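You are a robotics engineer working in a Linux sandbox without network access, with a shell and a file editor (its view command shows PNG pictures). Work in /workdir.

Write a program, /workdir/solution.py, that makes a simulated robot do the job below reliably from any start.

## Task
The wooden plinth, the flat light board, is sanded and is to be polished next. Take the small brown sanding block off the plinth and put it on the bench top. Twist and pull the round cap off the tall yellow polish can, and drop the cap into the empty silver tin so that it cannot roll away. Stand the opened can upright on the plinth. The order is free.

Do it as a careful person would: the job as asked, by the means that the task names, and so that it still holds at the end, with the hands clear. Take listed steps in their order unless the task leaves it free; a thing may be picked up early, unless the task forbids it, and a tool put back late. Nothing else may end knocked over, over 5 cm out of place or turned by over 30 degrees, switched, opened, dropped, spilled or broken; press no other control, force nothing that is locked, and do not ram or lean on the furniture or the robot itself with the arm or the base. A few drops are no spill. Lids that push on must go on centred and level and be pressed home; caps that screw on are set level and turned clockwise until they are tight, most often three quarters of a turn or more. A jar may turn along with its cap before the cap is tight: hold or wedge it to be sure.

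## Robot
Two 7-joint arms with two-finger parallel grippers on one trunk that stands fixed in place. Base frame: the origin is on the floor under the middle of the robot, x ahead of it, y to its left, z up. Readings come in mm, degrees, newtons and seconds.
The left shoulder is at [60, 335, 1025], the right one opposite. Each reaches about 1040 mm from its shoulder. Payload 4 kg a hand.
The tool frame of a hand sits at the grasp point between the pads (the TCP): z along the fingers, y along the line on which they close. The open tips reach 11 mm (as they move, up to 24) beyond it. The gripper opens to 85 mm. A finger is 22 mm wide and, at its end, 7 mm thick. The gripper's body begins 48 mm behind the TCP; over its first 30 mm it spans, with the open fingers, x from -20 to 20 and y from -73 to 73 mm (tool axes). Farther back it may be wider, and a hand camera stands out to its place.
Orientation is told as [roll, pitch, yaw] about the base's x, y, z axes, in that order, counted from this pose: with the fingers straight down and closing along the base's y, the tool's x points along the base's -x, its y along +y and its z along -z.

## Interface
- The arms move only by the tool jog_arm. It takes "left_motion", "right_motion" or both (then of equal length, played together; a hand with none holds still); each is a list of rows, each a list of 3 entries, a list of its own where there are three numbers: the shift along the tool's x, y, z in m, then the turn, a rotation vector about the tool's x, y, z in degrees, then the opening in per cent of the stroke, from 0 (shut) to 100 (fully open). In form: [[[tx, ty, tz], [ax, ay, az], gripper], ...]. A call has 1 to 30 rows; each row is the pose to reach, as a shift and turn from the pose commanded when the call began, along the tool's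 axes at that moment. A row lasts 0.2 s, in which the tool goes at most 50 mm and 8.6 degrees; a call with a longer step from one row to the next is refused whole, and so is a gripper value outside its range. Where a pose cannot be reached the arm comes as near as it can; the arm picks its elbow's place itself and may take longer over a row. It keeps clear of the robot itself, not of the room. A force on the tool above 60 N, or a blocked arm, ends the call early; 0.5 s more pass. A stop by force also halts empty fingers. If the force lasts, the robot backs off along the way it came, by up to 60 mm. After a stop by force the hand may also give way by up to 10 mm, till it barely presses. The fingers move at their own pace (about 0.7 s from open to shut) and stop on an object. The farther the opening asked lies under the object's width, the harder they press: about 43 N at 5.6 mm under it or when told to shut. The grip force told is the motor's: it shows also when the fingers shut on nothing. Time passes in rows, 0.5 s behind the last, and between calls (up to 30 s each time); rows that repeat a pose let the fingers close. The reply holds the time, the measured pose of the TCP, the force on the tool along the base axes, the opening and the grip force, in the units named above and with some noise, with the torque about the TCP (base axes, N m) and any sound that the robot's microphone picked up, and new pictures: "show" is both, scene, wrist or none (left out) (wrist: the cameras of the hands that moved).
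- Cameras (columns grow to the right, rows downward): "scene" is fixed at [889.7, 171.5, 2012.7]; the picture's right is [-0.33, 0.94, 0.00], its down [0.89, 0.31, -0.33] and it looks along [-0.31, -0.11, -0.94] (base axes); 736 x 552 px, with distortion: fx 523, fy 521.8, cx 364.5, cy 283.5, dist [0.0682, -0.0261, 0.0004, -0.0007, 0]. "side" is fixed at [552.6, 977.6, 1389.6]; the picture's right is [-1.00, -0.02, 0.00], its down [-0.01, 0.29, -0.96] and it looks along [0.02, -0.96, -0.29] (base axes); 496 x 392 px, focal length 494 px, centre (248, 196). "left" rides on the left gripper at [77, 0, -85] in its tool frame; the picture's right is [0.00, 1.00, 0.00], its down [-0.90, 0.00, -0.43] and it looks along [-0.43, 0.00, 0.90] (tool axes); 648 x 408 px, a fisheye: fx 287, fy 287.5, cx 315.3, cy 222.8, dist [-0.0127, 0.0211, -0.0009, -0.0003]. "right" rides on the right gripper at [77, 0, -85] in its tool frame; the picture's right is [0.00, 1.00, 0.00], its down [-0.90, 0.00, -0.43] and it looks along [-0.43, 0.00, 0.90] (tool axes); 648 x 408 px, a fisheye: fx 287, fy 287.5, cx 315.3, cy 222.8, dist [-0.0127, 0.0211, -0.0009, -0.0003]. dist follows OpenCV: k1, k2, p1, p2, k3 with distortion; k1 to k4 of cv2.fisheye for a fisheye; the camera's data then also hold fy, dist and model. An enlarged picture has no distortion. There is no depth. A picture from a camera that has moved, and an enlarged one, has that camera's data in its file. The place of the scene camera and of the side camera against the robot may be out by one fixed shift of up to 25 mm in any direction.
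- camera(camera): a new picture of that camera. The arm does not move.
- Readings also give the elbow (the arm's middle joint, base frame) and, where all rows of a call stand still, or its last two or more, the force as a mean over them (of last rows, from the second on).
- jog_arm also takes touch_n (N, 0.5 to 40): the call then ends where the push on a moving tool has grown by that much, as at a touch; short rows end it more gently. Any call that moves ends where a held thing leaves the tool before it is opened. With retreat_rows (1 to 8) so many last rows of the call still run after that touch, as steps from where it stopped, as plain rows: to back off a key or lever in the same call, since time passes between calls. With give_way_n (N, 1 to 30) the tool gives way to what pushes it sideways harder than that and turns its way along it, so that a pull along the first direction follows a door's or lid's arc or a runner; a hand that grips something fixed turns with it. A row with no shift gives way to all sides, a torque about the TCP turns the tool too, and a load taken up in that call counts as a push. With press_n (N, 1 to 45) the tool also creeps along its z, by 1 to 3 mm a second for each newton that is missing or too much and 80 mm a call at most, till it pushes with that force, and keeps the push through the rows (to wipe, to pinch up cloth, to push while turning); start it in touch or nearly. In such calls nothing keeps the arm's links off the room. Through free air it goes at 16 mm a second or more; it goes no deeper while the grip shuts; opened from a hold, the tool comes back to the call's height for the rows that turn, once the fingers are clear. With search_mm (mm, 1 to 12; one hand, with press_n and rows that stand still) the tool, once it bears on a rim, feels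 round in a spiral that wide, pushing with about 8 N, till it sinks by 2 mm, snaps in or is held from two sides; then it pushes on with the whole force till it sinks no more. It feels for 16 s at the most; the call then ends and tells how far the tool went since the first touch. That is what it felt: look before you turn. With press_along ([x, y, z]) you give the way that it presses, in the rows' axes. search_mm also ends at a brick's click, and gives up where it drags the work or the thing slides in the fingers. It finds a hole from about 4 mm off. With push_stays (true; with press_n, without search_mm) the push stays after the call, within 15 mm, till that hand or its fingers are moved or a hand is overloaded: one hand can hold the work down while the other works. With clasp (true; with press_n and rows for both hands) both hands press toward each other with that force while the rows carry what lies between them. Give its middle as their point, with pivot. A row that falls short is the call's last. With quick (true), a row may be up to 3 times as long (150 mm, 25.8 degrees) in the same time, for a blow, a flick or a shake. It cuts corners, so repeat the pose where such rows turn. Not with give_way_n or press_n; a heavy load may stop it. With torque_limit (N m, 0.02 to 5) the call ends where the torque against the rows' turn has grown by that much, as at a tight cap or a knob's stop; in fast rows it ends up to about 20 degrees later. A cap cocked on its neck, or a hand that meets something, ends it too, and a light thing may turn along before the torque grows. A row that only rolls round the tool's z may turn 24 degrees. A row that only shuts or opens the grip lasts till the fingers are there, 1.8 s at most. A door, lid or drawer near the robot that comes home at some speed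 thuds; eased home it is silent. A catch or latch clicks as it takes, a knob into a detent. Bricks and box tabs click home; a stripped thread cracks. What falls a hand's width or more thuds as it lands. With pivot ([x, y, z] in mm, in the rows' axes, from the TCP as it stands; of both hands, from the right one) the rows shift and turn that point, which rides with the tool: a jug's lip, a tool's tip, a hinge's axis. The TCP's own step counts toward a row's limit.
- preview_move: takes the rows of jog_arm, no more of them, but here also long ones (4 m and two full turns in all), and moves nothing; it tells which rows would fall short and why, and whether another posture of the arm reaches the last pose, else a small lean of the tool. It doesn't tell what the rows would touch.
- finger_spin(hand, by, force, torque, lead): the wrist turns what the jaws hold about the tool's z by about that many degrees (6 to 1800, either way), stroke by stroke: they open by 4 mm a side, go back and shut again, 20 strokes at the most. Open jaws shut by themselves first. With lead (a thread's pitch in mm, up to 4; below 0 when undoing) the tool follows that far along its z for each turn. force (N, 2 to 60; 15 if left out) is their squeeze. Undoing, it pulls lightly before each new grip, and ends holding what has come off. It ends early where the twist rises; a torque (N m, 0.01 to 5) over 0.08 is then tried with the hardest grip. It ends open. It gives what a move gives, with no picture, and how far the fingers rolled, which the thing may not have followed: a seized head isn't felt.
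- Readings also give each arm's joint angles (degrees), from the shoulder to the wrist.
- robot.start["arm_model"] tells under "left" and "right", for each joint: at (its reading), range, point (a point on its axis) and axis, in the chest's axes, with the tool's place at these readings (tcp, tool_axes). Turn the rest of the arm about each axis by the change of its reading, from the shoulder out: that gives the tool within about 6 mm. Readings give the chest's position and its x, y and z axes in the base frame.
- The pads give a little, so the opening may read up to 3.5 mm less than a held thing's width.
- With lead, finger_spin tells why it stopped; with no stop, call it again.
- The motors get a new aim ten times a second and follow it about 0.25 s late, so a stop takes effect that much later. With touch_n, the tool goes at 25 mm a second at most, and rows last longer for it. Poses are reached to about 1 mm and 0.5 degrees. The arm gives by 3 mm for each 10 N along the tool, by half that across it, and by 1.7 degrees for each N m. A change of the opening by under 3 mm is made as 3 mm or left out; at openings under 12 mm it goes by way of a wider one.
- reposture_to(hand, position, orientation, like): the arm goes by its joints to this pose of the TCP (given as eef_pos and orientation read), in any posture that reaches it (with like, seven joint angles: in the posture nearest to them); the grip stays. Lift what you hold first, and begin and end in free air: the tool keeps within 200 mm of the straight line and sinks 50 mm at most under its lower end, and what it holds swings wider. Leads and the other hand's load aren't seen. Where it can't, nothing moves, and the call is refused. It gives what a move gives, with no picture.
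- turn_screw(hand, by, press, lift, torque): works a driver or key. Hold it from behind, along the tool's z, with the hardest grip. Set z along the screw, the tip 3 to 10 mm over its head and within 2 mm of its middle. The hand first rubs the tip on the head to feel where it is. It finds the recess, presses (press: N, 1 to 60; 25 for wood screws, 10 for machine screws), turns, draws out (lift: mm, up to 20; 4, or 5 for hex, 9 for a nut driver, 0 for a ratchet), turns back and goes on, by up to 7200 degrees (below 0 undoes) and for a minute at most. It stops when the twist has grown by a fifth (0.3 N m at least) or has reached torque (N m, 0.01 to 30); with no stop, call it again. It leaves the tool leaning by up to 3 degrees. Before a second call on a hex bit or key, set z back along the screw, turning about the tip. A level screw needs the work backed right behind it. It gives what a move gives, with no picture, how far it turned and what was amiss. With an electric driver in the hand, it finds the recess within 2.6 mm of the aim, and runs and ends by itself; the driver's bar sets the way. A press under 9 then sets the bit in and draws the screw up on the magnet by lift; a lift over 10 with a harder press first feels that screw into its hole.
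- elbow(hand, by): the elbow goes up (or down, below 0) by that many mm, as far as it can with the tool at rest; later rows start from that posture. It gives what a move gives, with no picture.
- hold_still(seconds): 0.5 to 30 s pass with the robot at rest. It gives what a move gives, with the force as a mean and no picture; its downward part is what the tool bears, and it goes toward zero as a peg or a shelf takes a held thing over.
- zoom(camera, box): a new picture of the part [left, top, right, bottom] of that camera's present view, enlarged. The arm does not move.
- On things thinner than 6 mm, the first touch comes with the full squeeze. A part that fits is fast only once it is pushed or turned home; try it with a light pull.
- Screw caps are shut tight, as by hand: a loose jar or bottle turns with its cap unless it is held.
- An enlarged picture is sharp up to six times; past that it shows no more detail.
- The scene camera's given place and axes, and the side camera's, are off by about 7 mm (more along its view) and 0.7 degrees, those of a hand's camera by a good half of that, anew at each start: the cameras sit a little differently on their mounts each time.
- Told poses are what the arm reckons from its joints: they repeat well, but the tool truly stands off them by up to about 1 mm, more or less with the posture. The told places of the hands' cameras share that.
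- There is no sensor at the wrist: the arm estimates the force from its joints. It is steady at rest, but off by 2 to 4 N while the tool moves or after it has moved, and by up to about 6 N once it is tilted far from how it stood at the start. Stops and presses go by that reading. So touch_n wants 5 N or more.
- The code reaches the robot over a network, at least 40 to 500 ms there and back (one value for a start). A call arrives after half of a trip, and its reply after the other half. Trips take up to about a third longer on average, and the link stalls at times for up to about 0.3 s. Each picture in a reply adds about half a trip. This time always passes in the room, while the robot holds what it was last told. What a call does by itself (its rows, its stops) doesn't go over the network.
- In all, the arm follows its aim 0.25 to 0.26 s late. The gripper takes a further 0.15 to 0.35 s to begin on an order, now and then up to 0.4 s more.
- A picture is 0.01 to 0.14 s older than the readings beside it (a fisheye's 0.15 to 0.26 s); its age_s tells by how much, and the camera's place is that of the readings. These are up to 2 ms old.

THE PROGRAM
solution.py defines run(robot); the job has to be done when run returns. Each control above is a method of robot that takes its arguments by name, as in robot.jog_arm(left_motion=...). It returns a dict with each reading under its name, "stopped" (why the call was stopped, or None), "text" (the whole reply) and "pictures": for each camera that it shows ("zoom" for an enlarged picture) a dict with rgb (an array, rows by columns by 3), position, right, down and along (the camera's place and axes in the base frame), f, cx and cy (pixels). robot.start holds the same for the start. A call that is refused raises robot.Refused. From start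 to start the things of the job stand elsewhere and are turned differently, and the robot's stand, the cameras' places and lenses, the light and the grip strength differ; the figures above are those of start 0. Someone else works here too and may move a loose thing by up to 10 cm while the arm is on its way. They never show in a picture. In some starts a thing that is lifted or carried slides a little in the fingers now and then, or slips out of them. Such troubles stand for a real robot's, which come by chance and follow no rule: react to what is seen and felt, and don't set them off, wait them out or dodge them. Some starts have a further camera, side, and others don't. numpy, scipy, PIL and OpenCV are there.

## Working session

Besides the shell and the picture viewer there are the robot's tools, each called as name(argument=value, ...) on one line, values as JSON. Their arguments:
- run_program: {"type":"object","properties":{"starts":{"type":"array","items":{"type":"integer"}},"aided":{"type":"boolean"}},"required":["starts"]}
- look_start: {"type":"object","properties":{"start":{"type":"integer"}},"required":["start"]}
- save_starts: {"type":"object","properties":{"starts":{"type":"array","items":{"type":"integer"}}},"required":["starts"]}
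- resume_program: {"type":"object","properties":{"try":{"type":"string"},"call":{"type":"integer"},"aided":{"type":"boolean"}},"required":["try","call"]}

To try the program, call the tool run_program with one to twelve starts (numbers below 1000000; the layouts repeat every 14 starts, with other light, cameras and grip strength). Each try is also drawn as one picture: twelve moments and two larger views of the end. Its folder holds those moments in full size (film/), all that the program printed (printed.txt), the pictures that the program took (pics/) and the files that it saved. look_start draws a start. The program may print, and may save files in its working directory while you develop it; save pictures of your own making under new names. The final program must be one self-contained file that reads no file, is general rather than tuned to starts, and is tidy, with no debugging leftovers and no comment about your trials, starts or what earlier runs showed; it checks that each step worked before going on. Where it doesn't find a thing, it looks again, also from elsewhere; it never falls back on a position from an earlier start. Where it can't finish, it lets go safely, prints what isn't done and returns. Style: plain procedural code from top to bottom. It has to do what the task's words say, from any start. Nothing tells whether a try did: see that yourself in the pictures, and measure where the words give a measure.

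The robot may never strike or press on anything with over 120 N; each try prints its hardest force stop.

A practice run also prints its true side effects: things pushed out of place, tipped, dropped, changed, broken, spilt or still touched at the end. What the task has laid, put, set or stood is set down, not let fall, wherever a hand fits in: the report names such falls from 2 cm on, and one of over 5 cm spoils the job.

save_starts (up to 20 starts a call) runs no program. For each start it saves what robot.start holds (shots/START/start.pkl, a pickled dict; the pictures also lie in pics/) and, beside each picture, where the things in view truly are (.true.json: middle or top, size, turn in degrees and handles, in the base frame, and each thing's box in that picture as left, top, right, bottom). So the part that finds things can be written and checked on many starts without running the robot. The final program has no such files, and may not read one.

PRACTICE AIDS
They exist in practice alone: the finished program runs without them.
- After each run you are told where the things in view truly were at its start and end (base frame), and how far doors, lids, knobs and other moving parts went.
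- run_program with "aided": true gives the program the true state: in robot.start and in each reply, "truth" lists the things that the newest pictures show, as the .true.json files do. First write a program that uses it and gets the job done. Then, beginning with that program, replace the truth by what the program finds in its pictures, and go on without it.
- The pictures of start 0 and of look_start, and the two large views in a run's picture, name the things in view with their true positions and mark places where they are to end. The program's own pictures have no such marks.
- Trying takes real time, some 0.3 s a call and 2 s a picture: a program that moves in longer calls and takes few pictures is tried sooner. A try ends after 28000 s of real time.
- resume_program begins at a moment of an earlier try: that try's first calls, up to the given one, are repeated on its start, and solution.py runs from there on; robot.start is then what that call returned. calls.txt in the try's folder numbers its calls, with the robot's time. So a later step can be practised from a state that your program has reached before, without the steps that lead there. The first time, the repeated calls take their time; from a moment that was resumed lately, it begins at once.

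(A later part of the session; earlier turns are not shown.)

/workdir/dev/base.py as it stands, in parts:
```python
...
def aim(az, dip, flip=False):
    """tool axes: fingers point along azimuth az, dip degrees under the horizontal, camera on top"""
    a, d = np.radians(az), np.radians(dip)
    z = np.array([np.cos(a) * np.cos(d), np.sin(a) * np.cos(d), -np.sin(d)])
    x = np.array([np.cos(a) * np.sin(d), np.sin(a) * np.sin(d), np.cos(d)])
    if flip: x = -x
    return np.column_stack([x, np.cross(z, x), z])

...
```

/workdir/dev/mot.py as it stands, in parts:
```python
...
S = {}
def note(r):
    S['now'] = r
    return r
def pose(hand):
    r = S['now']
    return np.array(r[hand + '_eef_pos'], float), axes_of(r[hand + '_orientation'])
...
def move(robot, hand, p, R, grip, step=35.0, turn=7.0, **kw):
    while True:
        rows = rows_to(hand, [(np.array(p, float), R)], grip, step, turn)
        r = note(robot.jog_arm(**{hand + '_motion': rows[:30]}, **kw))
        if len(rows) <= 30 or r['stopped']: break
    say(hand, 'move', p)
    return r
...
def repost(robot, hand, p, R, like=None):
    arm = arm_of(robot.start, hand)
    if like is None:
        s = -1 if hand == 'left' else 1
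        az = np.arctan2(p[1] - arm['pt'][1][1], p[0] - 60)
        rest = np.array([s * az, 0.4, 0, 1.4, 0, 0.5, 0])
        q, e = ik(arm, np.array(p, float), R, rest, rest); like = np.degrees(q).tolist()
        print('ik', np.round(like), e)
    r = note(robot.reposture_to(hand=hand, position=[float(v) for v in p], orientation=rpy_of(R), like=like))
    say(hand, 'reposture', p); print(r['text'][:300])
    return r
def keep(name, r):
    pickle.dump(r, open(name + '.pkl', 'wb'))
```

View /workdir/runs/003_start0/film.png

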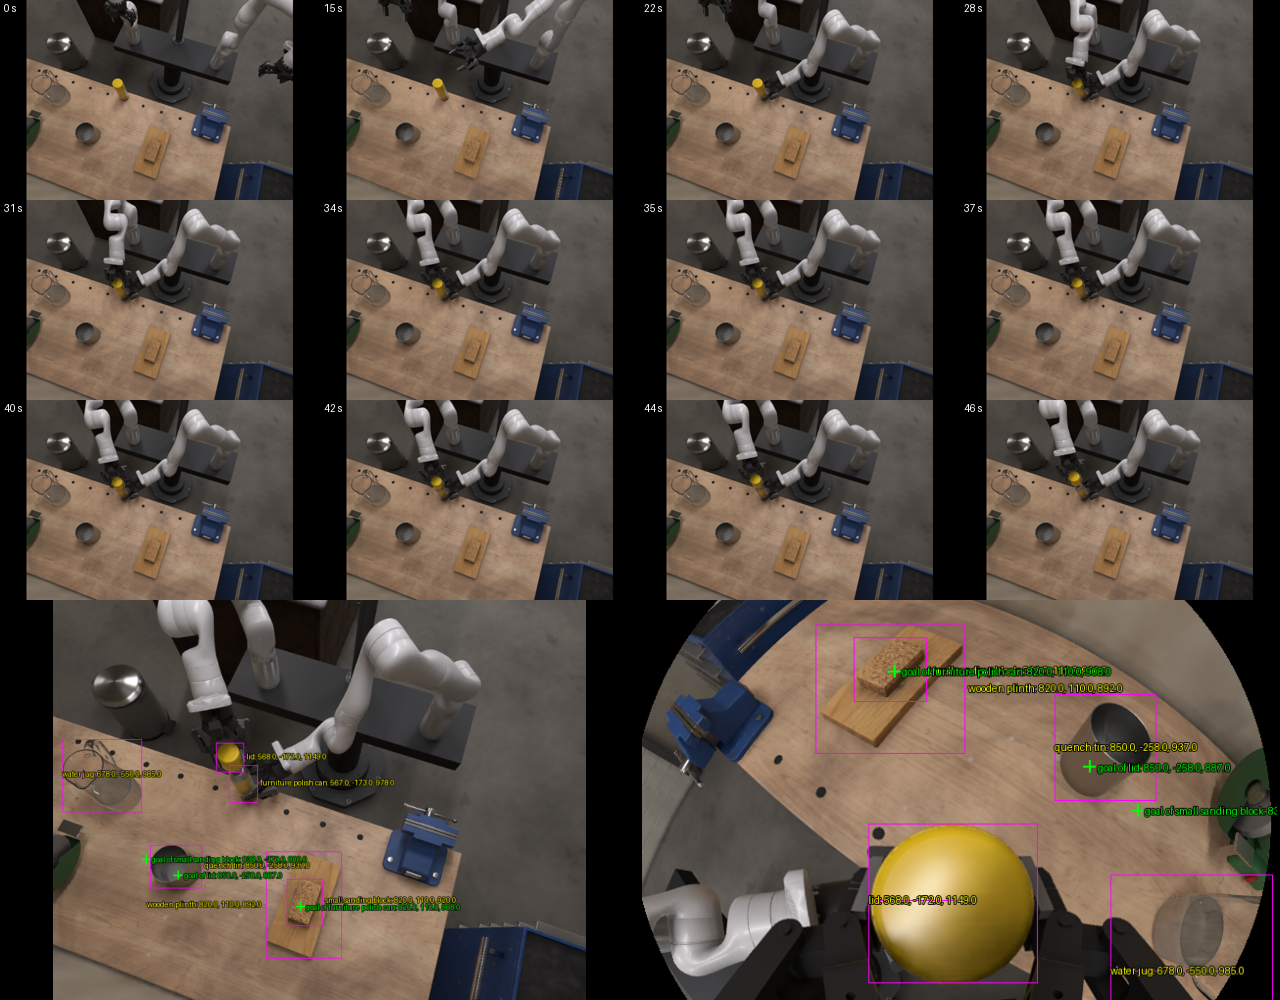

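```bash
cd /workdir && cat > dev/mont.py <<'EOF'
import sys, cv2, numpy as np
out=sys.argv[1]; cols=int(sys.argv[2]); fs=sys.argv[3:]
ims=[cv2.imread(f) for f in fs]
H=max(i.shape[0] for i in ims); W=max(i.shape[1] for i in ims)
rows=(len(ims)+cols-1)//cols
M=np.zeros((rows*H,cols*W,3),np.uint8)
for k,(i,f) in enumerate(zip(ims,fs)):
    cv2.putText(i,'/'.join(f.split('/')[-3::2]),(5,15),0,.5,(0,255,255))
    M[k//cols*H:k//cols*H+i.shape[0],k%cols*W:k%cols*W+i.shape[1]]=i
if M.shape[1]>1600: M=cv2.resize(M,None,fx=1600/M.shape[1],fy=1600/M.shape[1],interpolation=cv2.INTER_AREA)
cv2.imwrite(out,M)
EOF
P=runs/003_start0/pics; python3 dev/mont.py view/a.png 2 $P/005_left.png $P/007_left.png $P/008_right.png $P/011_right.png $P/024_right.png $P/025_left.png
```

```text
(no output)
```

View /workdir/view/a.png

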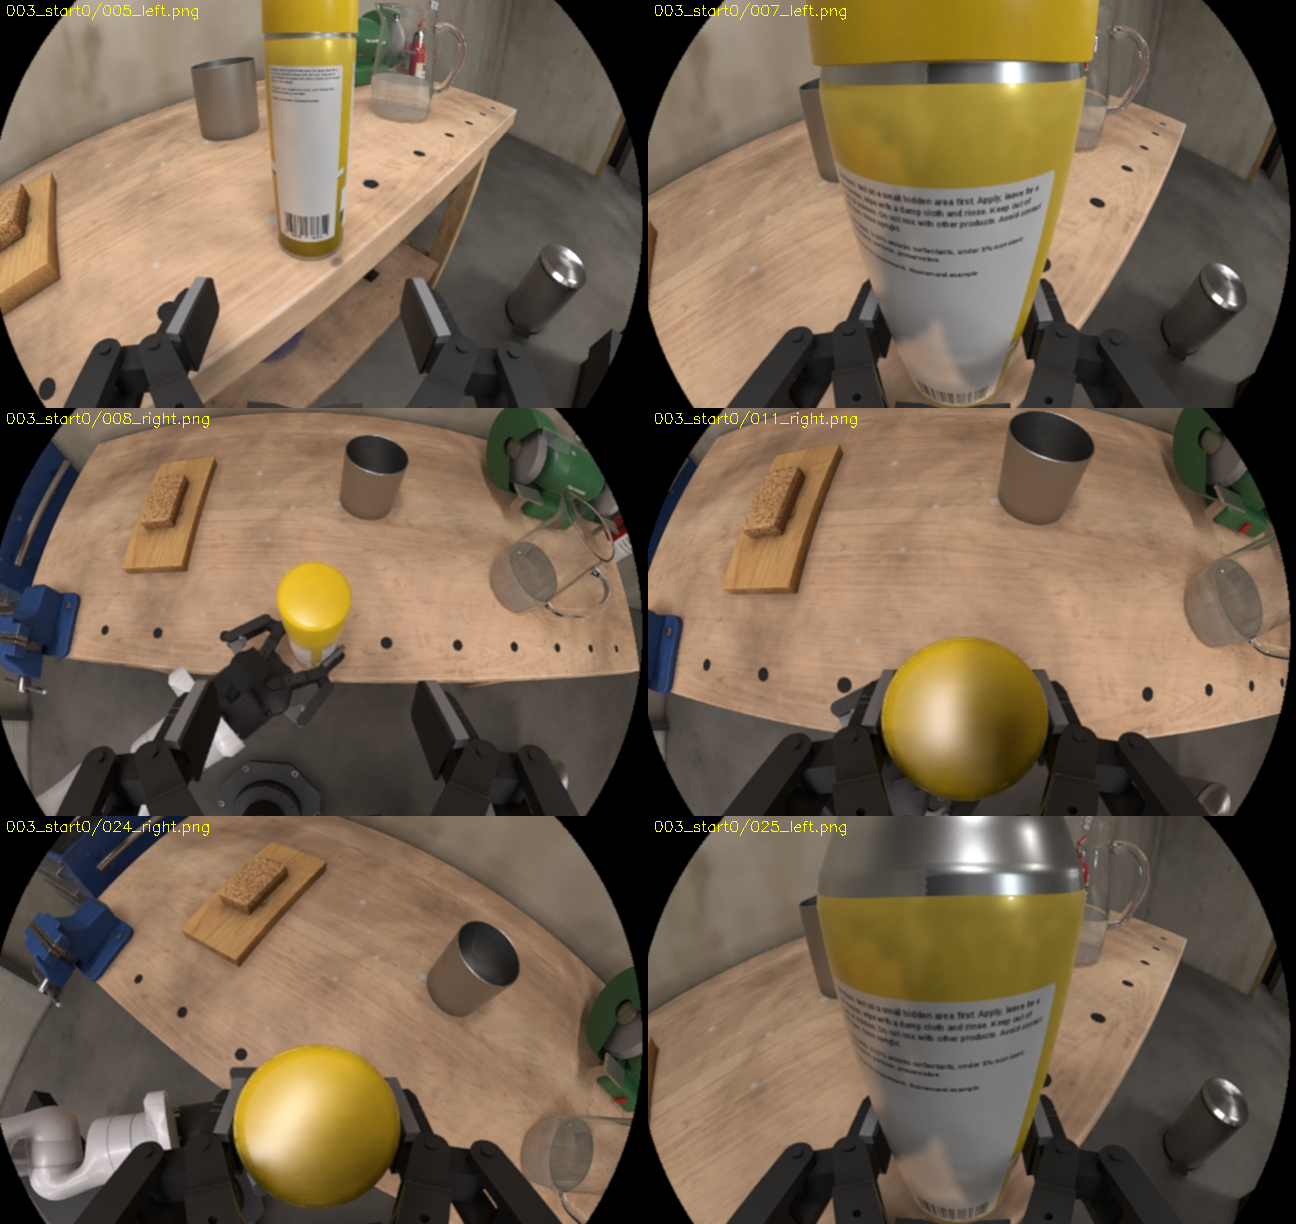

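```bash
cd /workdir && cat > dev/e3.py <<'EOF'

BENCH = 880.0
W = {}
def see(r):
    ch = []
    for t in r.get('truth', []):
        n = {'furniture polish can': 'can', 'lid': 'cap', 'quench tin': 'tin', 'wooden plinth': 'plinth', 'small sanding block': 'block', 'water jug': 'jug', 'vice jaw': 'vice'}.get(t['name'])
        if n:
            if n in W and (np.linalg.norm(np.array(t['centre']) - W[n]['centre']) > 1.5 or t.get('tilt') != W[n].get('tilt')): ch.append((n, t['centre'], t.get('yaw'), t.get('tilt')))
            if n not in W: print('  NEW', n, t)
            W[n] = t
    if ch: print('      CH', ch)
    return r
N = [0]
def look(robot, hand=None):
    for c in ['scene'] + ([hand] if hand else []):
        r = see(robot.camera(camera=c)); N[0] += 1
        keep('look%03d_%s' % (N[0], c), dict(r, W=dict(W), now={k: v for k, v in S['now'].items() if k != 'pictures'}))
def say(hand, what, p=None):
    r = S['now']
    extra = [l for l in r['text'].split('\n') if not l.startswith(('left_', 'right_', 'chest', 'clock', 'left joints', 'right joints'))]
    print('%5.1f' % r['clock'], what, hand, r[hand + '_eef_pos'], 'err', None if p is None else round(np.linalg.norm(np.array(p) - r[hand + '_eef_pos']), 1), 'F', r[hand + '_force'], 'w', r[hand + '_gripper_width'], 'q', np.round(r[hand + '_joint angles']).astype(int).tolist(), r['stopped'] or '', extra or '')
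SH = {'left': np.array([60, 335, 1025.]), 'right': np.array([60, -335, 1025.])}
BALLS = np.array([[0, s * 47, z, 12] for s in (-1, 1) for z in (-15, 3)] + [[0, s * 55, z, 19] for s in (-1, 1) for z in (-45, -70)] + [[0, 0, -72, 24], [0, 0, -115, 39], [0, 0, -155, 40], [0, 0, -205, 42], [0, 0, -255, 46], [0, 0, -310, 50], [-40, 0, -97, 24], [82, 0, -96, 18], [55, 25, -150, 25], [55, -25, -150, 25]], float)
def reach(hand, p, R):
    return np.linalg.norm(p - 309.5 * R[:, 2] - SH[hand])
def balls(hand, p, R):
    return np.c_[p + BALLS[:, :3] @ R.T, BALLS[:, 3]]
def room(b, skip=()):
    out = [(b[:, 2] - b[:, 3] - BENCH).min() + 10]
    obs = []
    for n, rad, top in (('can', 29, 1096), ('tin', 50, 995), ('jug', 90, 1090), ('vice', 100, 1010)):
        if n in W and n not in skip: obs.append((W[n]['centre'][0], W[n]['centre'][1], rad, top))
    for n, L, rad in (('plinth', 65, 70), ('block', 24, 38)):
        if n not in skip:
            a = np.radians(W[n]['yaw']); c = W[n]['centre']
            for s in (-1, 0, 1): obs.append((c[0] + s * L * np.cos(a), c[1] + s * L * np.sin(a), rad, W[n]['foot_top_z'][1] - 10))
    for x, y, rad, top in obs:
        out.append((np.hypot(np.maximum(np.hypot(b[:, 0] - x, b[:, 1] - y) - rad, 0), np.maximum(b[:, 2] - top, 0)) - b[:, 3]).min())
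    return min(out)
def flat(R):
    v = np.array([R[0, 2], R[1, 2], 0]); return v / np.linalg.norm(v)
def bearing(hand, p): return np.degrees(np.arctan2(p[1] - SH[hand][1], p[0] - SH[hand][0]))
def side_grasp(p, dips=(15,), skip=('can',)):
    best = (-1e9, None)
    for dip in dips:
        for d in range(-60, 61, 5):
            R = aim(bearing('left', p) + d, dip)
            if reach('left', p, R) > 712: continue
            c = min(room(balls('left', p - k * flat(R), R), skip) for k in (0, 50, 100))
            best = max(best, (min(c, 30) - 0.15 * abs(d), R, c), key=lambda t: t[0])
    return best
PARK = {'left': (np.array([400, 400, 1300.]), aim(-10, 55)), 'right': (np.array([400, -400, 1300.]), aim(10, 55))}
def park(robot, hand):
    p, R = pose(hand)
    move(robot, hand, [p[0], p[1], max(p[2], 1200)], R, 100)
    move(robot, hand, *PARK[hand], 100)
def lower(robot, hand, z):
    p, R = pose(hand)
    move(robot, hand, [p[0], p[1], z], R, 0, step=4, touch_n=7)

def run(robot):
    see(note(robot.start))
    for h in PARK:
        repost(robot, h, *PARK[h])
    look(robot, 'left'); look(robot, 'right')
    # block
    b = np.array(W['block']['centre']); hand = 'left' if b[1] > -10 else 'right'
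    az = (W['block']['yaw'] + 90) % 180 - 90
    p = np.array([b[0], b[1], 929.])
    dip = max(d for d in range(25, 80, 5) if reach(hand, p + [0, 0, 60], aim(az, d)) < 705 or d == 25)
    R = aim(az, dip); print('block', hand, dip)
    move(robot, hand, p - 150 * R[:, 2] + [0, 0, 130], R, 100); look(robot, hand)
    for i in range(3):
        b = np.array(W['block']['centre']); p = np.array([b[0], b[1], 929.]); R = aim((W['block']['yaw'] + 90) % 180 - 90, dip)
        move(robot, hand, p - 100 * R[:, 2], R, 100); look(robot, hand)
        if np.linalg.norm(b - W['block']['centre']) < 3: break
    move(robot, hand, p, R, 100, step=15); look(robot, hand)
    move(robot, hand, p, R, 0); look(robot, hand)
    move(robot, hand, p + [0, 0, 25], R, 0, step=10); look(robot, hand)
    q = p + ([0, 170, 0] if hand == 'left' and b[1] < 150 else [-30, -150, 0] if hand == 'right' else [60, 150, 0])
    if hand == 'right': q = p + [-200, 0, 0]
    R2 = R if hand == 'right' else aim(az, dip - 10) if reach(hand, q, R) > 715 and 0 else R
    move(robot, hand, q + [0, 0, 25], R2, 0, step=20); look(robot, hand)
    lower(robot, hand, 895); look(robot, hand)
    p, R = pose(hand)
    move(robot, hand, p, R, 100); move(robot, hand, p - 100 * R[:, 2], R, 100); look(robot, hand)
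    park(robot, hand); look(robot, hand)
    # can
    for i in range(3):
        c = np.array(W['can']['centre']); p = np.array([c[0], c[1], 950.])
        sc, RL, clear = side_grasp(p); print('can plan', clear)
        if clear < 5: print('NO ROOM'); return
        if i == 0: move(robot, 'left', p - 140 * flat(RL) + [0, 0, 240], RL, 100); look(robot, 'left')
        if np.linalg.norm(c - W['can']['centre']) > 3: continue
        move(robot, 'left', p - 100 * flat(RL), RL, 100); look(robot, 'left')
        if np.linalg.norm(c - W['can']['centre']) < 3: break
    move(robot, 'left', p, RL, 100, step=15); look(robot, 'left')
    move(robot, 'left', p, RL, 0); look(robot, 'left')
    # cap
    pr = np.array([c[0], c[1], 1072.]); az = bearing('right', pr)
    dip = max(d for d in range(20, 70, 5) if all(reach('right', pr + [0, 0, 60], aim(az + s, d)) < 712 for s in (-20, 20)) or d == 20)
    print('cap dip', dip)
    R = aim(az - 15, dip)
    move(robot, 'right', pr - 130 * R[:, 2] + [0, 0, 40], R, 100); look(robot, 'right')
    move(robot, 'right', pr - 70 * R[:, 2], R, 100); look(robot, 'right')
    move(robot, 'right', pr, R, 100, step=15); move(robot, 'right', pr, R, 0); look(robot, 'right')
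    move(robot, 'right', pr, aim(az + 10, dip), 0, turn=4)
    for i in range(10):
        L, Q = pose('left'); P, U = pose('right')
        lrows = [[(Q.T @ [0, 0, -0.001 * k * (i < 4)]).tolist(), [0, 0, 0], 0] for k in (1, 2, 3, 4)]
        rrows = [[(U.T @ [0, 0, 0.0015 * k]).tolist(), (U.T @ [0, 0, 0.5 * k]).tolist(), 0] for k in (1, 2, 3, 4)]
        r = note(robot.jog_arm(left_motion=lrows, right_motion=rrows)); say('right', 'pull'); say('left', '    ')
        if 'pop' in r['text'] or pose('right')[0][2] - pose('left')[0][2] > 122 + 15: break
    move(robot, 'left', p, RL, 0)
    R = pose('right')[1]
    move(robot, 'right', pr + [0, 0, 60], R, 0, step=10); look(robot, 'right'); look(robot, 'left')
    for i in range(3):
        t = np.array(W['tin']['centre']); q = np.array([t[0], t[1], 1012.])
        d2 = max(d for d in range(15, dip + 1, 5) if reach('right', q + [0, 0, 60], aim(bearing('right', q), d)) < 712 or d == 15)
        R = aim(bearing('right', q), d2)
        move(robot, 'right', q + [0, 0, 120] - 70 * flat(R), R, 0, step=25); look(robot, 'right')
        move(robot, 'right', q + [0, 0, 50], R, 0, step=25); look(robot, 'right')
        if np.linalg.norm(t - W['tin']['centre']) < 3: break
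    move(robot, 'right', q, R, 0, step=8); look(robot, 'right')
    move(robot, 'right', q, R, 82); 
    move(robot, 'right', q + [0, 0, 80], R, 82); look(robot, 'right')
    park(robot, 'right'); look(robot, 'right')
    # stand
    move(robot, 'left', p + [0, 0, 45], RL, 0, step=10); look(robot, 'left')
    g = np.array(W['plinth']['centre']); q = np.array([g[0], g[1], 975.])
    sc, R, clear = side_grasp(q, skip=('can', 'plinth')); print('plinth plan', clear)
    move(robot, 'left', q + [0, 0, 20], R, 0, step=20); look(robot, 'left')
    lower(robot, 'left', 965); look(robot, 'left')
    p, R = pose('left')
    move(robot, 'left', p, R, 100); move(robot, 'left', p - 100 * flat(R), R, 100, step=15); look(robot, 'left')
    park(robot, 'left'); look(robot, 'left')
EOF
sed -i "s/say(hand, 'reposture', p); print(r\['text'\]\[:300\])/say(hand, 'reposture', p)/" dev/mot.py
cat dev/base.py dev/mot.py dev/e3.py > solution.py
```

```text
(no output)
```

run_program(starts=[0,1,2], aided=true)

```text
start 0: the program ran to its end; ended at 116 s after 101 calls; force stops 0; side effects: none; picture: runs/004_start0/film.png
truly, at the start (base frame, mm): small sanding block middle [820.0, 110.0, 920.0], turned -180.0 degrees; side bench top top [838.0, -370.0, 880.0], turned -90.0 degrees; furniture polish can middle [568.0, -172.0, 977.0], turned 99.0 degrees; lid middle [568.0, -172.0, 1070.0], turned 99.0 degrees; quench tin middle [850.0, -258.0, 937.0], turned 132.0 degrees; wooden plinth middle [820.0, 110.0, 892.0], turned -180.0 degrees; vice screw bar middle [458.0, 370.0, 926.0], turned to -0.0 degrees (shut 0.0, open 200.0); vice jaw middle [533.0, 370.0, 950.0], slid to -0.0 (shut 0.0, open 80.0)
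truly, at the end (base frame, mm): small sanding block middle [756.0, 276.0, 895.0], turned -177.0 degrees; side bench top top [838.0, -370.0, 880.0], turned -90.0 degrees; furniture polish can middle [821.0, 110.0, 1002.0], turned 141.0 degrees; lid middle [846.0, -257.0, 910.0], turned 105.0 degrees; quench tin middle [850.0, -258.0, 937.0], turned 132.0 degrees; wooden plinth middle [820.0, 110.0, 892.0], turned 180.0 degrees; vice jaw middle [533.0, 370.0, 950.0], slid to -0.0 (shut 0.0, open 80.0); vice screw bar middle [458.0, 370.0, 926.0], turned to -0.0 degrees (shut 0.0, open 200.0)
truly, parts that move: vice screw bar turns from 0 (shut) to 200 (open) degrees: -0 at the start, -0 to -0 on the way, -0 at the end; vice jaw slides from 0 (shut) to 80 (open) mm: -0 at the start, -0 to -0 on the way, -0 at the end
.4, -1.2, -1.2] w 56.8 q [-7, 14, -25, 81, -1, 62, 18]  
      CH [('cap', [567.0, -172.0, 1130.0], 129.0, 0)]
 80.9 move right [781.6, -263.4, 1132.3] err 1.9 F [-2.6, -0.3, -1.1] w 56.8 q [0, 34, -11, 54, 8, 57, -4]  
      CH [('cap', [782.0, -263.0, 1130.0], 101.0, 10)]
 82.7 move right [849.8, -258.3, 1062.2] err 0.4 F [-3.5, 0.2, -1.4] w 56.8 q [2, 46, -10, 44, 9, 55, -3]  
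      CH [('cap', [850.0, -259.0, 1059.0], 101.0, 10)]
 86.0 move right [849.5, -258.1, 1012.9] err 1.0 F [-3.5, -1.1, 0.9] w 56.8 q [2, 47, -9, 52, 10, 46, -5]  
      CH [('cap', [850.0, -258.0, 1010.0], 101.0, 10)]
 87.8 move right [849.9, -258.0, 1012.3] err 0.3 F [-3.7, -0.7, 1.1] w 70.4 q [1, 47, -10, 52, 9, 47, -4]  
 89.0 move right [850.6, -257.8, 1090.4] err 1.7 F [-2.4, 0.2, 0.4] w 70.4 q [2, 47, -10, 38, 8, 61, -2]  
      CH [('cap', [846.0, -257.0, 910.0], 105.0, 0)]
 91.5 move right [848.6, -257.5, 1176.4] err 23.7 F [-1.4, -0.2, -0.9] w 85.1 q [5, 56, -9, 2, 8, 87, 0]  ['right hand out of reach, approached as far as the arm can: row 4 (row 4: joint 4 at its end (1 is at the shoulder); short by 25.0 mm and 0.0 degrees)']
 95.4 move right [399.1, -400.9, 1299.3] err 1.5 F [-1.7, 1.1, 1.1] w 85.1 q [-27, -14, 3, 82, -21, 84, 37]  
 97.4 move left [567.2, -169.7, 986.0] err 9.3 F [4.3, 0.6, 0.2] w 56.0 q [55, 40, 16, 113, 6, -47, -14]  
      CH [('can', [567.0, -171.0, 1015.0], 107.0, 0)]
plinth plan 56.839125834201454
102.2 move left [819.5, 110.1, 996.4] err 1.5 F [3.2, 2.2, -0.4] w 56.0 q [35, 47, 26, 97, 0, -36, -20]  
      CH [('can', [820.0, 110.0, 1026.0], 141.0, 1)]
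105.1 move left [819.6, 110.8, 973.8] err 8.8 F [1.7, 1.2, 0.7] w 56.0 q [35, 50, 26, 98, -1, -38, -19] stopped in row 8 (left hand): the force on the tool changed by as much as was asked; the commanded pose now lies on the row's line, as far along as the tool got ["stopped in row 8 (left hand): the force on the tool changed by as much as was asked; the commanded pose now lies on the row's line, as far along as the tool got"]
      CH [('can', [820.0, 110.0, 1003.0], 141.0, 0)]
106.9 move left [819.8, 110.9, 974.1] err 0.4 F [2.8, 1.2, 3.3] w 85.1 q [35, 50, 26, 98, -1, -38, -19]  
109.0 move left [721.5, 129.6, 973.9] err 1.1 F [2.7, 2.2, 2.4] w 85.1 q [39, 43, 26, 118, -3, -51, -16]  
112.2 move left [722.0, 129.9, 1198.4] err 1.7 F [5.3, 3.3, 1.1] w 85.1 q [46, 18, 32, 103, -1, -13, -8]  
115.6 move left [398.9, 400.1, 1299.6] err 1.2 F [1.6, 0.2, -0.4] w 85.1 q [55, -28, 38, 82, 19, 84, -1]

start 1: the program ran to its end; ended at 160 s after 108 calls; force stops 0; side effects: none; picture: runs/004_start1/film.png
truly, at the start (base frame, mm): small sanding block middle [820.0, 231.0, 920.0], turned 180.0 degrees; side bench top top [838.0, -320.0, 880.0], turned -90.0 degrees; furniture polish can middle [845.0, 106.0, 977.0], turned -114.0 degrees; lid middle [845.0, 106.0, 1070.0], turned -114.0 degrees; quench tin middle [669.0, -223.0, 937.0], turned 178.0 degrees; wooden plinth middle [820.0, 231.0, 892.0], turned 180.0 degrees; vice screw bar middle [458.0, 420.0, 926.0], turned to -0.0 degrees (shut 0.0, open 200.0); vice jaw middle [533.0, 420.0, 950.0], slid to -0.0 (shut 0.0, open 80.0)
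truly, at the end (base frame, mm): small sanding block middle [878.0, 381.0, 895.0], turned 180.0 degrees; side bench top top [838.0, -320.0, 880.0], turned -90.0 degrees; furniture polish can middle [828.0, 231.0, 1002.0], turned -106.0 degrees; lid middle [669.0, -216.0, 912.0], turned -66.0 degrees; quench tin middle [669.0, -223.0, 937.0], turned 178.0 degrees; wooden plinth middle [820.0, 231.0, 892.0], turned 180.0 degrees; vice jaw middle [533.0, 420.0, 950.0], slid to -0.0 (shut 0.0, open 80.0); vice screw bar middle [458.0, 420.0, 926.0], turned to -0.0 degrees (shut 0.0, open 200.0); water jug middle [678.0, -429.0, 985.0], turned -150.0 degrees
truly, parts that move: vice screw bar turns from 0 (shut) to 200 (open) degrees: -0 at the start, -0 to -0 on the way, -0 at the end; vice jaw slides from 0 (shut) to 80 (open) mm: -0 at the start, -0 to -0 on the way, -0 at the end
840.0, 108.0, 981.0], -115.0, 8), ('cap', [759.0, -19.0, 1087.0], -78.0, 33)]
118.5 move right [668.7, -223.4, 1061.9] err 0.5 F [1.5, 0.1, -1.0] w 56.0 q [15, 16, 7, 116, 12, -12, -13]  ['stops so far: 2']
      CH [('cap', [664.0, -225.0, 1053.0], -106.0, 42)]
121.9 move right [669.4, -222.6, 1011.8] err 0.6 F [0.7, -1.6, 0.9] w 56.0 q [17, 22, 9, 121, 10, -24, -11]  ['stops so far: 2']
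      CH [('cap', [665.0, -224.0, 1003.0], -106.0, 43)]
124.5 move right [669.2, -223.1, 1012.1] err 0.2 F [0.2, -0.3, 1.3] w 70.0 q [17, 22, 9, 120, 10, -22, -11]  ['stops so far: 2']
126.1 move right [669.2, -223.0, 1092.2] err 0.3 F [-1.4, -0.8, 0.6] w 70.0 q [10, 13, 1, 113, 15, -6, -14]  ['stops so far: 2']
      CH [('cap', [669.0, -216.0, 912.0], -66.0, 90)]
128.9 move right [669.0, -223.1, 1200.0] err 0.2 F [0.6, -0.9, 0.2] w 84.8 q [-11, 8, -23, 99, 11, 14, -8]  ['stops so far: 2']
132.6 move right [400.1, -399.7, 1298.4] err 1.6 F [1.2, 0.7, 0.8] w 84.8 q [-37, -14, -3, 82, -25, 85, 40]  ['stops so far: 2']
135.5 move left [844.7, 106.6, 994.8] err 0.7 F [1.6, 0.8, -5.5] w 56.3 q [-1, 53, -33, 90, 156, 40, -138]  ['stops so far: 2']
      CH [('can', [840.0, 107.0, 1024.0], -115.0, 8)]
plinth plan 34.957220408397106
139.0 move left [820.1, 230.5, 994.6] err 0.6 F [1.5, -0.9, -4.4] w 56.3 q [-10, 49, -33, 101, 159, 47, -144]  ['stops so far: 2']
      CH [('can', [815.0, 231.0, 1023.0], -106.0, 8)]
142.7 move left [820.8, 230.6, 976.3] err 11.3 F [1.5, -0.1, -2.5] w 56.3 q [-10, 51, -33, 101, 161, 49, -145] stopped in row 8 (left hand): the force on the tool changed by as much as was asked; the commanded pose now lies on the row's line, as far along as the tool got ['stops so far: 2', "stopped in row 8 (left hand): the force on the tool changed by as much as was asked; the commanded pose now lies on the row's line, as far along as the tool got"]
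      CH [('can', [816.0, 231.0, 1005.0], -106.0, 7)]
145.6 move left [820.2, 230.6, 976.6] err 0.7 F [1.8, 0.5, -1.6] w 85.1 q [-10, 51, -33, 101, 161, 49, -145]  ['stops so far: 2']
147.8 move left [720.7, 236.7, 976.1] err 1.4 F [2.0, -1.6, -1.5] w 85.1 q [-13, 46, -36, 120, 162, 62, -150]  ['stops so far: 2']
      CH [('can', [828.0, 231.0, 1002.0], -106.0, 0)]
152.0 move left [721.1, 235.8, 1199.5] err 1.1 F [1.6, 0.1, -2.8] w 85.1 q [-13, 16, -32, 105, 133, 23, -131]  ['stops so far: 2']
158.6 move left [400.6, 400.5, 1300.0] err 0.8 F [1.0, -0.3, -1.3] w 85.1 q [-36, -14, -2, 82, -24, 85, 40]  ['stops so far: 2']

start 2: the program ran to its end; ended at 148 s after 108 calls; force stops 0; side effects: none; picture: runs/004_start2/film.png
truly, at the start (base frame, mm): small sanding block middle [820.0, -6.0, 920.0], turned 180.0 degrees; side bench top top [838.0, -320.0, 880.0], turned -90.0 degrees; furniture polish can middle [835.0, -230.0, 977.0], turned -74.0 degrees; lid middle [835.0, -230.0, 1070.0], turned -74.0 degrees; quench tin middle [636.0, -491.0, 937.0], turned 14.0 degrees; wooden plinth middle [820.0, -6.0, 892.0], turned 180.0 degrees; vice screw bar middle [458.0, 420.0, 926.0], turned to -0.0 degrees (shut 0.0, open 200.0)
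truly, at the end (base frame, mm): small sanding block middle [821.0, 163.0, 895.0], turned -180.0 degrees; side bench top top [838.0, -320.0, 880.0], turned -90.0 degrees; furniture polish can middle [825.0, -9.0, 1002.0], turned -52.0 degrees; lid middle [625.0, -488.0, 913.0], turned -100.0 degrees; quench tin middle [636.0, -491.0, 937.0], turned 14.0 degrees; wooden plinth middle [820.0, -6.0, 892.0], turned 180.0 degrees; vice jaw middle [533.0, 420.0, 950.0], slid to -0.0 (shut 0.0, open 80.0); vice screw bar middle [458.0, 420.0, 926.0], turned to -0.0 degrees (shut 0.0, open 200.0)
truly, parts that move: vice screw bar turns from 0 (shut) to 200 (open) degrees: -0 at the start, -0 to -0 on the way, -0 at the end; vice jaw slides from 0 (shut) to 80 (open) mm: -0 at the start, -0 to -0 on the way, -0 at the end; left side bench drawer slides from 0 (shut) to 385 (open) mm: 0 at the start, 0 to 0 on the way, 0 at the end; right side bench drawer slides from 0 (shut) to 385 (open) mm: 0 at the start, 0 to 0 on the way, 0 at the end; bench grinder switch turns from -7 (shut) to 7 (open) degrees: -7 at the start, -7 to -7 on the way, -7 at the end; bench grinder wheels turns from 0 (shut) to 180 (open) degrees: 0 at the start, 0 to 0 on the way, 0 at the end
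1014.0]]}
      CH [('can', [838.0, -231.0, 978.0], -64.0, 2), ('cap', [732.0, -329.0, 1092.0], -44.0, 34)]
109.5 move right [636.0, -490.7, 1062.6] err 0.7 F [-2.1, 0.2, -1.4] w 56.1 q [-22, 16, -7, 99, 4, 25, -3]  ['stops so far: 2']
      CH [('cap', [636.0, -491.0, 1058.0], -76.0, 38)]
112.7 move right [636.3, -491.3, 1011.1] err 1.0 F [-1.8, 0.4, -1.2] w 56.1 q [-20, 19, -6, 104, 6, 16, -4]  ['stops so far: 2']
      CH [('cap', [636.0, -491.0, 1007.0], -76.0, 38)]
115.3 move right [635.6, -490.9, 1012.1] err 0.4 F [-1.8, -0.3, -1.1] w 70.5 q [-21, 19, -7, 104, 5, 17, -4]  ['stops so far: 2']
116.8 move right [636.2, -492.1, 1091.7] err 1.2 F [-2.0, -0.9, -2.0] w 69.9 q [-22, 14, -8, 95, 4, 31, -2]  ['stops so far: 2']
      CH [('cap', [625.0, -488.0, 913.0], -100.0, 90)]
119.5 move right [636.0, -490.9, 1200.8] err 1.5 F [-2.0, -0.3, -1.5] w 85.2 q [-22, 12, -7, 78, 2, 51, -1]  ['stops so far: 2']
122.0 move right [399.9, -399.4, 1299.1] err 1.1 F [-1.6, -0.7, -1.5] w 85.2 q [-31, -14, 0, 82, -22, 84, 38]  ['stops so far: 2']
124.8 move left [835.0, -229.6, 995.6] err 0.7 F [-2.2, 0.1, -3.5] w 56.4 q [40, 63, 11, 54, 21, -12, -30]  ['stops so far: 2']
      CH [('can', [837.0, -232.0, 1025.0], -64.0, 2)]
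plinth plan 67.46841432338181
129.0 move left [819.4, -6.3, 996.4] err 1.6 F [0.9, 0.9, -3.9] w 56.1 q [37, 50, 23, 89, 12, -33, -26]  ['stops so far: 2']
      CH [('can', [821.0, -8.0, 1025.0], -52.0, 2)]
132.5 move left [819.2, -6.5, 974.0] err 9.0 F [-0.4, 0.7, -1.4] w 56.1 q [37, 52, 23, 89, 10, -36, -26] stopped in row 8 (left hand): the force on the tool changed by as much as was asked; the commanded pose now lies on the row's line, as far along as the tool got ['stops so far: 2', "stopped in row 8 (left hand): the force on the tool changed by as much as was asked; the commanded pose now lies on the row's line, as far along as the tool got"]
      CH [('can', [822.0, -8.0, 1003.0], -52.0, 2)]
135.0 move left [819.2, -6.5, 974.0] err 0.0 F [0.3, 1.0, -0.6] w 85.2 q [37, 52, 23, 89, 10, -36, -26]  ['stops so far: 2']
137.3 move left [727.8, 34.8, 974.8] err 1.0 F [-1.6, 0.6, -1.5] w 85.2 q [40, 45, 24, 110, 8, -49, -21]  ['stops so far: 2']
      CH [('can', [825.0, -9.0, 1002.0], -52.0, 0)]
141.3 move left [728.3, 33.0, 1197.4] err 3.2 F [0.0, 0.1, -0.9] w 85.2 q [36, 21, 16, 96, 23, -13, -27]  ['stops so far: 2']
146.8 move left [399.5, 401.1, 1302.1] err 2.4 F [-0.9, -0.8, -1.5] w 85.2 q [-57, -14, -15, 80, -30, 89, 46]  ['stops so far: 2']
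```

```bash
cd /workdir/runs; cut -c1-330 004_start1/printed.txt | sed -e "s/\['stops so far: .'\]//" | head -90
```

```text
  NEW block {'name': 'small sanding block', 'centre': [820.0, 231.0, 920.0], 'size': [110.0, 62.0, 30.0], 'yaw': 180.0, 'tilt': 0, 'foot_top_z': [905.0, 935.0]}
  NEW can {'name': 'furniture polish can', 'centre': [845.0, 106.0, 977.0], 'size': [57.0, 57.0, 195.0], 'yaw': -114.0, 'tilt': 0, 'foot_top_z': [880.0, 1075.0]}
  NEW cap {'name': 'lid', 'centre': [845.0, 106.0, 1070.0], 'size': [57.0, 57.0, 52.0], 'yaw': -114.0, 'tilt': 0, 'foot_top_z': [1044.0, 1096.0]}
  NEW tin {'name': 'quench tin', 'centre': [669.0, -223.0, 937.0], 'size': [100.0, 100.0, 115.0], 'yaw': 178.0, 'tilt': 0, 'foot_top_z': [880.0, 995.0]}
  NEW plinth {'name': 'wooden plinth', 'centre': [820.0, 231.0, 892.0], 'size': [260.0, 130.0, 25.0], 'yaw': 180.0, 'tilt': 0, 'foot_top_z': [880.0, 905.0]}
  NEW vice {'name': 'vice jaw', 'centre': [533.0, 420.0, 950.0], 'moves': 'slides', 'axis': [-1.0, 0.0, 0.0], 'now': -0.0, 'shut_open': [0.0, 80.0]}
ik [ -4. -15.  17.  82. -13.  82.  30.] 8.259613815047457e-16
  7.1 reposture left [399.9, 399.9, 1299.5] err 0.5 F [1.1, -1.5, -2.4] w 85.1 q [-4, -15, 17, 82, -14, 82, 30]  
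ik [ -4. -15.  17.  82. -13.  82.  30.] 1.569534883539512e-15
 14.2 reposture right [399.5, -399.9, 1300.2] err 0.5 F [1.5, 0.0, -0.8] w 85.1 q [-3, -15, 18, 82, -13, 82, 29]  
  NEW jug {'name': 'water jug', 'centre': [678.0, -429.0, 985.0], 'size': [175.0, 119.0, 210.0], 'yaw': -150.0, 'tilt': 0, 'foot_top_z': [880.0, 1090.0], 'handles': [[608.0, -470.0, 1014.0]]}
block left 65
 19.9 move left [756.9, 233.1, 1195.6] err 2.2 F [0.3, -0.8, -0.1] w 85.1 q [10, 47, 5, 12, 0, 97, -8]  
 23.2 move left [778.2, 230.7, 1019.8] err 0.6 F [0.8, -0.5, -0.6] w 85.1 q [11, 42, 5, 54, 1, 59, -9]  
 26.6 move left [820.4, 232.0, 928.3] err 1.3 F [0.4, 0.8, 1.3] w 85.1 q [11, 52, 4, 52, 0, 51, -8]  
 29.6 move left [820.2, 230.6, 929.0] err 0.4 F [0.6, 0.2, 0.4] w 61.9 q [11, 52, 4, 52, 0, 51, -9]  
 32.1 move left [820.5, 231.2, 954.2] err 0.6 F [0.6, 0.4, -3.6] w 61.9 q [10, 51, 4, 49, 0, 55, -8]  
      CH [('block', [820.0, 231.0, 945.0], 180.0, 1)]
 36.0 move left [879.2, 381.0, 954.3] err 0.9 F [0.2, -0.4, -1.5] w 61.9 q [-4, 64, 1, 22, -3, 70, 5]  
      CH [('block', [879.0, 382.0, 925.0], 180.0, 5)]
 40.2 move left [879.7, 381.0, 923.4] err 28.4 F [0.9, 0.0, 0.2] w 61.9 q [-4, 64, 1, 28, -3, 64, 5] stopped in row 11 (left hand): the force on the tool changed by as much as was asked; the commanded pose now lies on the row's line, as far along as the tool got ["stopped in row 11 (left hand): the force on the tool changed by a
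      CH [('block', [878.0, 381.0, 895.0], 180.0, 0)]
 42.8 move left [879.8, 381.0, 923.3] err 0.1 F [0.9, 0.1, -0.1] w 84.8 q [-4, 64, 1, 28, -3, 64, 5]  
 44.4 move left [837.2, 381.0, 1014.3] err 0.4 F [-0.1, -0.1, -1.0] w 84.8 q [-4, 53, 1, 35, -3, 68, 5]  
 47.8 move left [835.5, 380.8, 1095.6] err 104.4 F [1.5, 0.0, -1.6] w 84.8 q [-4, 61, 2, 1, -3, 93, 4]  ['left hand out of reach, approached as far as the arm can: row 3 (row 3: joint 4 at its end (1 is at the shoulder); short by 11.0 mm and 0.0 degrees)']
 52.7 move left [400.8, 400.8, 1299.8] err 1.1 F [1.2, 1.6, -1.2] w 84.8 q [-22, -13, 6, 81, -20, 84, 36]  
can plan 30.502991430297826
 60.4 move left [706.8, 134.5, 1190.6] err 1.6 F [1.6, 0.1, -2.5] w 84.8 q [-3, 18, -31, 105, 134, 25, -131]  
 63.9 move left [746.3, 125.1, 948.9] err 1.3 F [1.3, -0.4, -1.9] w 84.8 q [-2, 52, -34, 111, 163, 59, -148]  
 67.3 move left [846.0, 105.3, 950.7] err 1.4 F [0.6, -0.1, -1.4] w 84.8 q [0, 57, -32, 90, 161, 44, -142]  
 70.0 move left [844.6, 106.4, 950.4] err 0.7 F [2.7, -1.0, -0.7] w 56.3 q [0, 57, -32, 91, 161, 45, -143]  
cap dip 30
 76.3 move right [736.5, 76.9, 1178.4] err 2.0 F [-0.8, 0.7, 0.5] w 85.1 q [34, 33, -9, 66, 52, 34, -57]  
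 79.1 move right [785.6, 91.9, 1106.5] err 1.2 F [-0.9, 0.2, -0.8] w 85.1 q [34, 42, -6, 62, 54, 28, -60]  
 82.8 move right [844.2, 106.2, 1071.5] err 1.0 F [1.6, -0.9, 0.9] w 85.1 q [32, 53, -8, 48, 51, 30, -53]  
 85.0 move right [845.3, 106.6, 1071.6] err 0.8 F [-0.7, 1.1, 0.5] w 56.0 q [32, 53, -8, 47, 51, 30, -53]  
 88.3 move right [845.6, 105.7, 1071.6] err 0.8 F [0.8, 3.4, -1.4] w 56.0 q [11, 57, -43, 50, 43, 24, -10]  
 90.0 pull right [845.9, 106.1, 1072.6] err None F [1.0, 1.9, -9.0] w 56.0 q [8, 59, -48, 48, 42, 26, -3]  
 90.0      left [845.1, 105.9, 951.1] err None F [1.5, -1.4, 3.0] w 56.3 q [0, 57, -32, 90, 161, 45, -142]  
 91.7 pull right [846.7, 106.5, 1071.5] err None F [0.5, 1.1, -8.7] w 56.0 q [8, 60, -52, 46, 41, 27, 2]  
 91.7      left [845.7, 106.3, 950.5] err None F [1.4, -0.5, 6.5] w 56.3 q [0, 58, -32, 90, 161, 45, -142]  
 93.3 pull right [847.0, 106.4, 1071.6] err None F [1.0, 3.3, -6.8] w 56.0 q [7, 62, -55, 45, 40, 29, 7]  
 93.3      left [845.7, 106.5, 950.5] err None F [0.3, -1.1, 10.5] w 56.3 q [0, 58, -32, 90, 162, 46, -142]  
 95.0 pull right [848.0, 106.5, 1071.7] err None F [1.2, 2.8, -7.6] w 56.0 q [6, 63, -58, 42, 39, 32, 12]  
 95.0      left [846.0, 106.5, 950.5] err None F [-1.4, -0.7, 13.6] w 56.3 q [0, 58, -32, 90, 162, 46, -143]  
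 97.1 pull right [848.9, 107.4, 1073.6] err None F [1.3, 0.5, 1.5] w 56.0 q [6, 65, -61, 39, 37, 35, 17] stopped in row 4 (right hand): the arm was blocked; the commanded pose is now the measured one ['stops so far: 1', 'stopped in row 4 (right hand): the arm was blocked; the commanded pose is now the measured one']
 97.1      left [847.1, 107.9, 952.0] err None F [0.3, 0.1, 0.2] w 56.3 q [0, 58, -32, 90, 162, 46, -142] stopped in row 4 (right hand): the arm was blocked; the commanded pose is now the measured one ['stops so far: 1', 'stopped in row 4 (right hand): the arm was blocked; the commanded pose is now the measured one']
 98.8 pull right [849.1, 106.4, 1075.0] err None F [2.0, 0.1, -7.2] w 56.0 q [6, 66, -63, 37, 36, 37, 21]  
 98.8      left [847.3, 106.4, 953.4] err None F [2.9, 0.2, 3.0] w 56.3 q [0, 58, -32, 90, 161, 46, -142]  
100.5 pull right [849.7, 107.1, 1075.9] err None F [-0.8, -0.4, -7.5] w 56.0 q [6, 67, -65, 34, 35, 40, 25]  
100.5      left [847.2, 106.6, 954.4] err None F [-0.2, 0.5, 2.6] w 56.3 q [0, 58, -32, 90, 161, 46, -142]  
102.1 pull right [850.4, 107.0, 1075.2] err None F [2.0, 0.8, -7.0] w 56.0 q [7, 68, -67, 30, 34, 44, 29]  
102.1      left [847.2, 106.5, 953.8] err None F [2.0, 0.9, 3.4] w 56.3 q [0, 58, -32, 90, 161, 46, -142]  
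103.8 pull right [851.2, 106.7, 1075.8] err None F [0.2, 1.2, -7.2] w 56.0 q [8, 70, -69, 26, 33, 48, 34]  
103.8      left [847.2, 106.5, 954.0] err None F [0.8, 0.0, 2.4] w 56.3 q [0, 58, -32, 90, 161, 46, -142]  
105.4 pull right [851.8, 107.3, 1074.7] err None F [1.8, 0.0, -6.0] w 56.0 q [10, 71, -70, 20, 32, 52, 38]  
105.4      left [847.1, 106.7, 953.2] err None F [2.1, 0.9, 2.9] w 56.3 q [0, 58, -32, 90, 161, 46, -142]  
106.5 move left [846.0, 107.3, 951.1] err 2.0 F [1.5, 1.0, 4.6] w 56.3 q [0, 58, -32, 91, 162, 45, -142]  
109.3 move right [852.7, 106.9, 1072.8] err 59.7 F [1.8, 1.9, -3.6] w 56.0 q [17, 73, -68, 3, 30, 63, 41] stopped in row 6 (right hand): the arm was blocked; the commanded pose is now the measured one ['stops so far: 2', 'stopped in row 6 (right hand): the arm was blocked; the commanded pose is now the measured one']
      CH [('can', [848.0, 107.0, 979.0], -108.0, 3), ('cap', [853.0, 106.0, 1071.0], -69.0, 3)]
114.2 move right [761.4, -16.9, 1094.3] err 274.4 F [0.8, -0.7, -0.1] w 56.0 q [-12, 44, -54, 76, 34, 20, 0] stopped in row 7 (left hand): the held thing left the tool; the commanded pose is now the measured one ['heard: pop', 'stops so far: 2', 'stopped in row 7 (left hand): the held thing left the tool; the commanded pose is n
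      CH [('can', [840.0, 108.0, 981.0], -115.0, 8), ('cap', [759.0, -19.0, 1087.0], -78.0, 33)]
118.5 move right [668.7, -223.4, 1061.9] err 0.5 F [1.5, 0.1, -1.0] w 56.0 q [15, 16, 7, 116, 12, -12, -13]  
      CH [('cap', [664.0, -225.0, 1053.0], -106.0, 42)]
121.9 move right [669.4, -222.6, 1011.8] err 0.6 F [0.7, -1.6, 0.9] w 56.0 q [17, 22, 9, 121, 10, -24, -11]  
      CH [('cap', [665.0, -224.0, 1003.0], -106.0, 43)]
124.5 move right [669.2, -223.1, 1012.1] err 0.2 F [0.2, -0.3, 1.3] w 70.0 q [17, 22, 9, 120, 10, -22, -11]  
126.1 move right [669.2, -223.0, 1092.2] err 0.3 F [-1.4, -0.8, 0.6] w 70.0 q [10, 13, 1, 113, 15, -6, -14]  
      CH [('cap', [669.0, -216.0, 912.0], -66.0, 90)]
128.9 move right [669.0, -223.1, 1200.0] err 0.2 F [0.6, -0.9, 0.2] w 84.8 q [-11, 8, -23, 99, 11, 14, -8]  
132.6 move right [400.1, -399.7, 1298.4] err 1.6 F [1.2, 0.7, 0.8] w 84.8 q [-37, -14, -3, 82, -25, 85, 40]  
135.5 move left [844.7, 106.6, 994.8] err 0.7 F [1.6, 0.8, -5.5] w 56.3 q [-1, 53, -33, 90, 156, 40, -138]  
      CH [('can', [840.0, 107.0, 1024.0], -115.0, 8)]
plinth plan 34.957220408397106
139.0 move left [820.1, 230.5, 994.6] err 0.6 F [1.5, -0.9, -4.4] w 56.3 q [-10, 49, -33, 101, 159, 47, -144]  
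      CH [('can', [815.0, 231.0, 1023.0], -106.0, 8)]
142.7 move left [820.8, 230.6, 976.3] err 11.3 F [1.5, -0.1, -2.5] w 56.3 q [-10, 51, -33, 101, 161, 49, -145] stopped in row 8 (left hand): the force on the tool changed by as much as was asked; the commanded pose now lies on the row's line, as far along as the tool got ['stops so far: 2', "stopped in row 8 (left hand): the for
      CH [('can', [816.0, 231.0, 1005.0], -106.0, 7)]
145.6 move left [820.2, 230.6, 976.6] err 0.7 F [1.8, 0.5, -1.6] w 85.1 q [-10, 51, -33, 101, 161, 49, -145]  
147.8 move left [720.7, 236.7, 976.1] err 1.4 F [2.0, -1.6, -1.5] w 85.1 q [-13, 46, -36, 120, 162, 62, -150]  
      CH [('can', [828.0, 231.0, 1002.0], -106.0, 0)]
152.0 move left [721.1, 235.8, 1199.5] err 1.1 F [1.6, 0.1, -2.8] w 85.1 q [-13, 16, -32, 105, 133, 23, -131]  
158.6 move left [400.6, 400.5, 1300.0] err 0.8 F [1.0, -0.3, -1.3] w 85.1 q [-36, -14, -2, 82, -24, 85, 40]  
```

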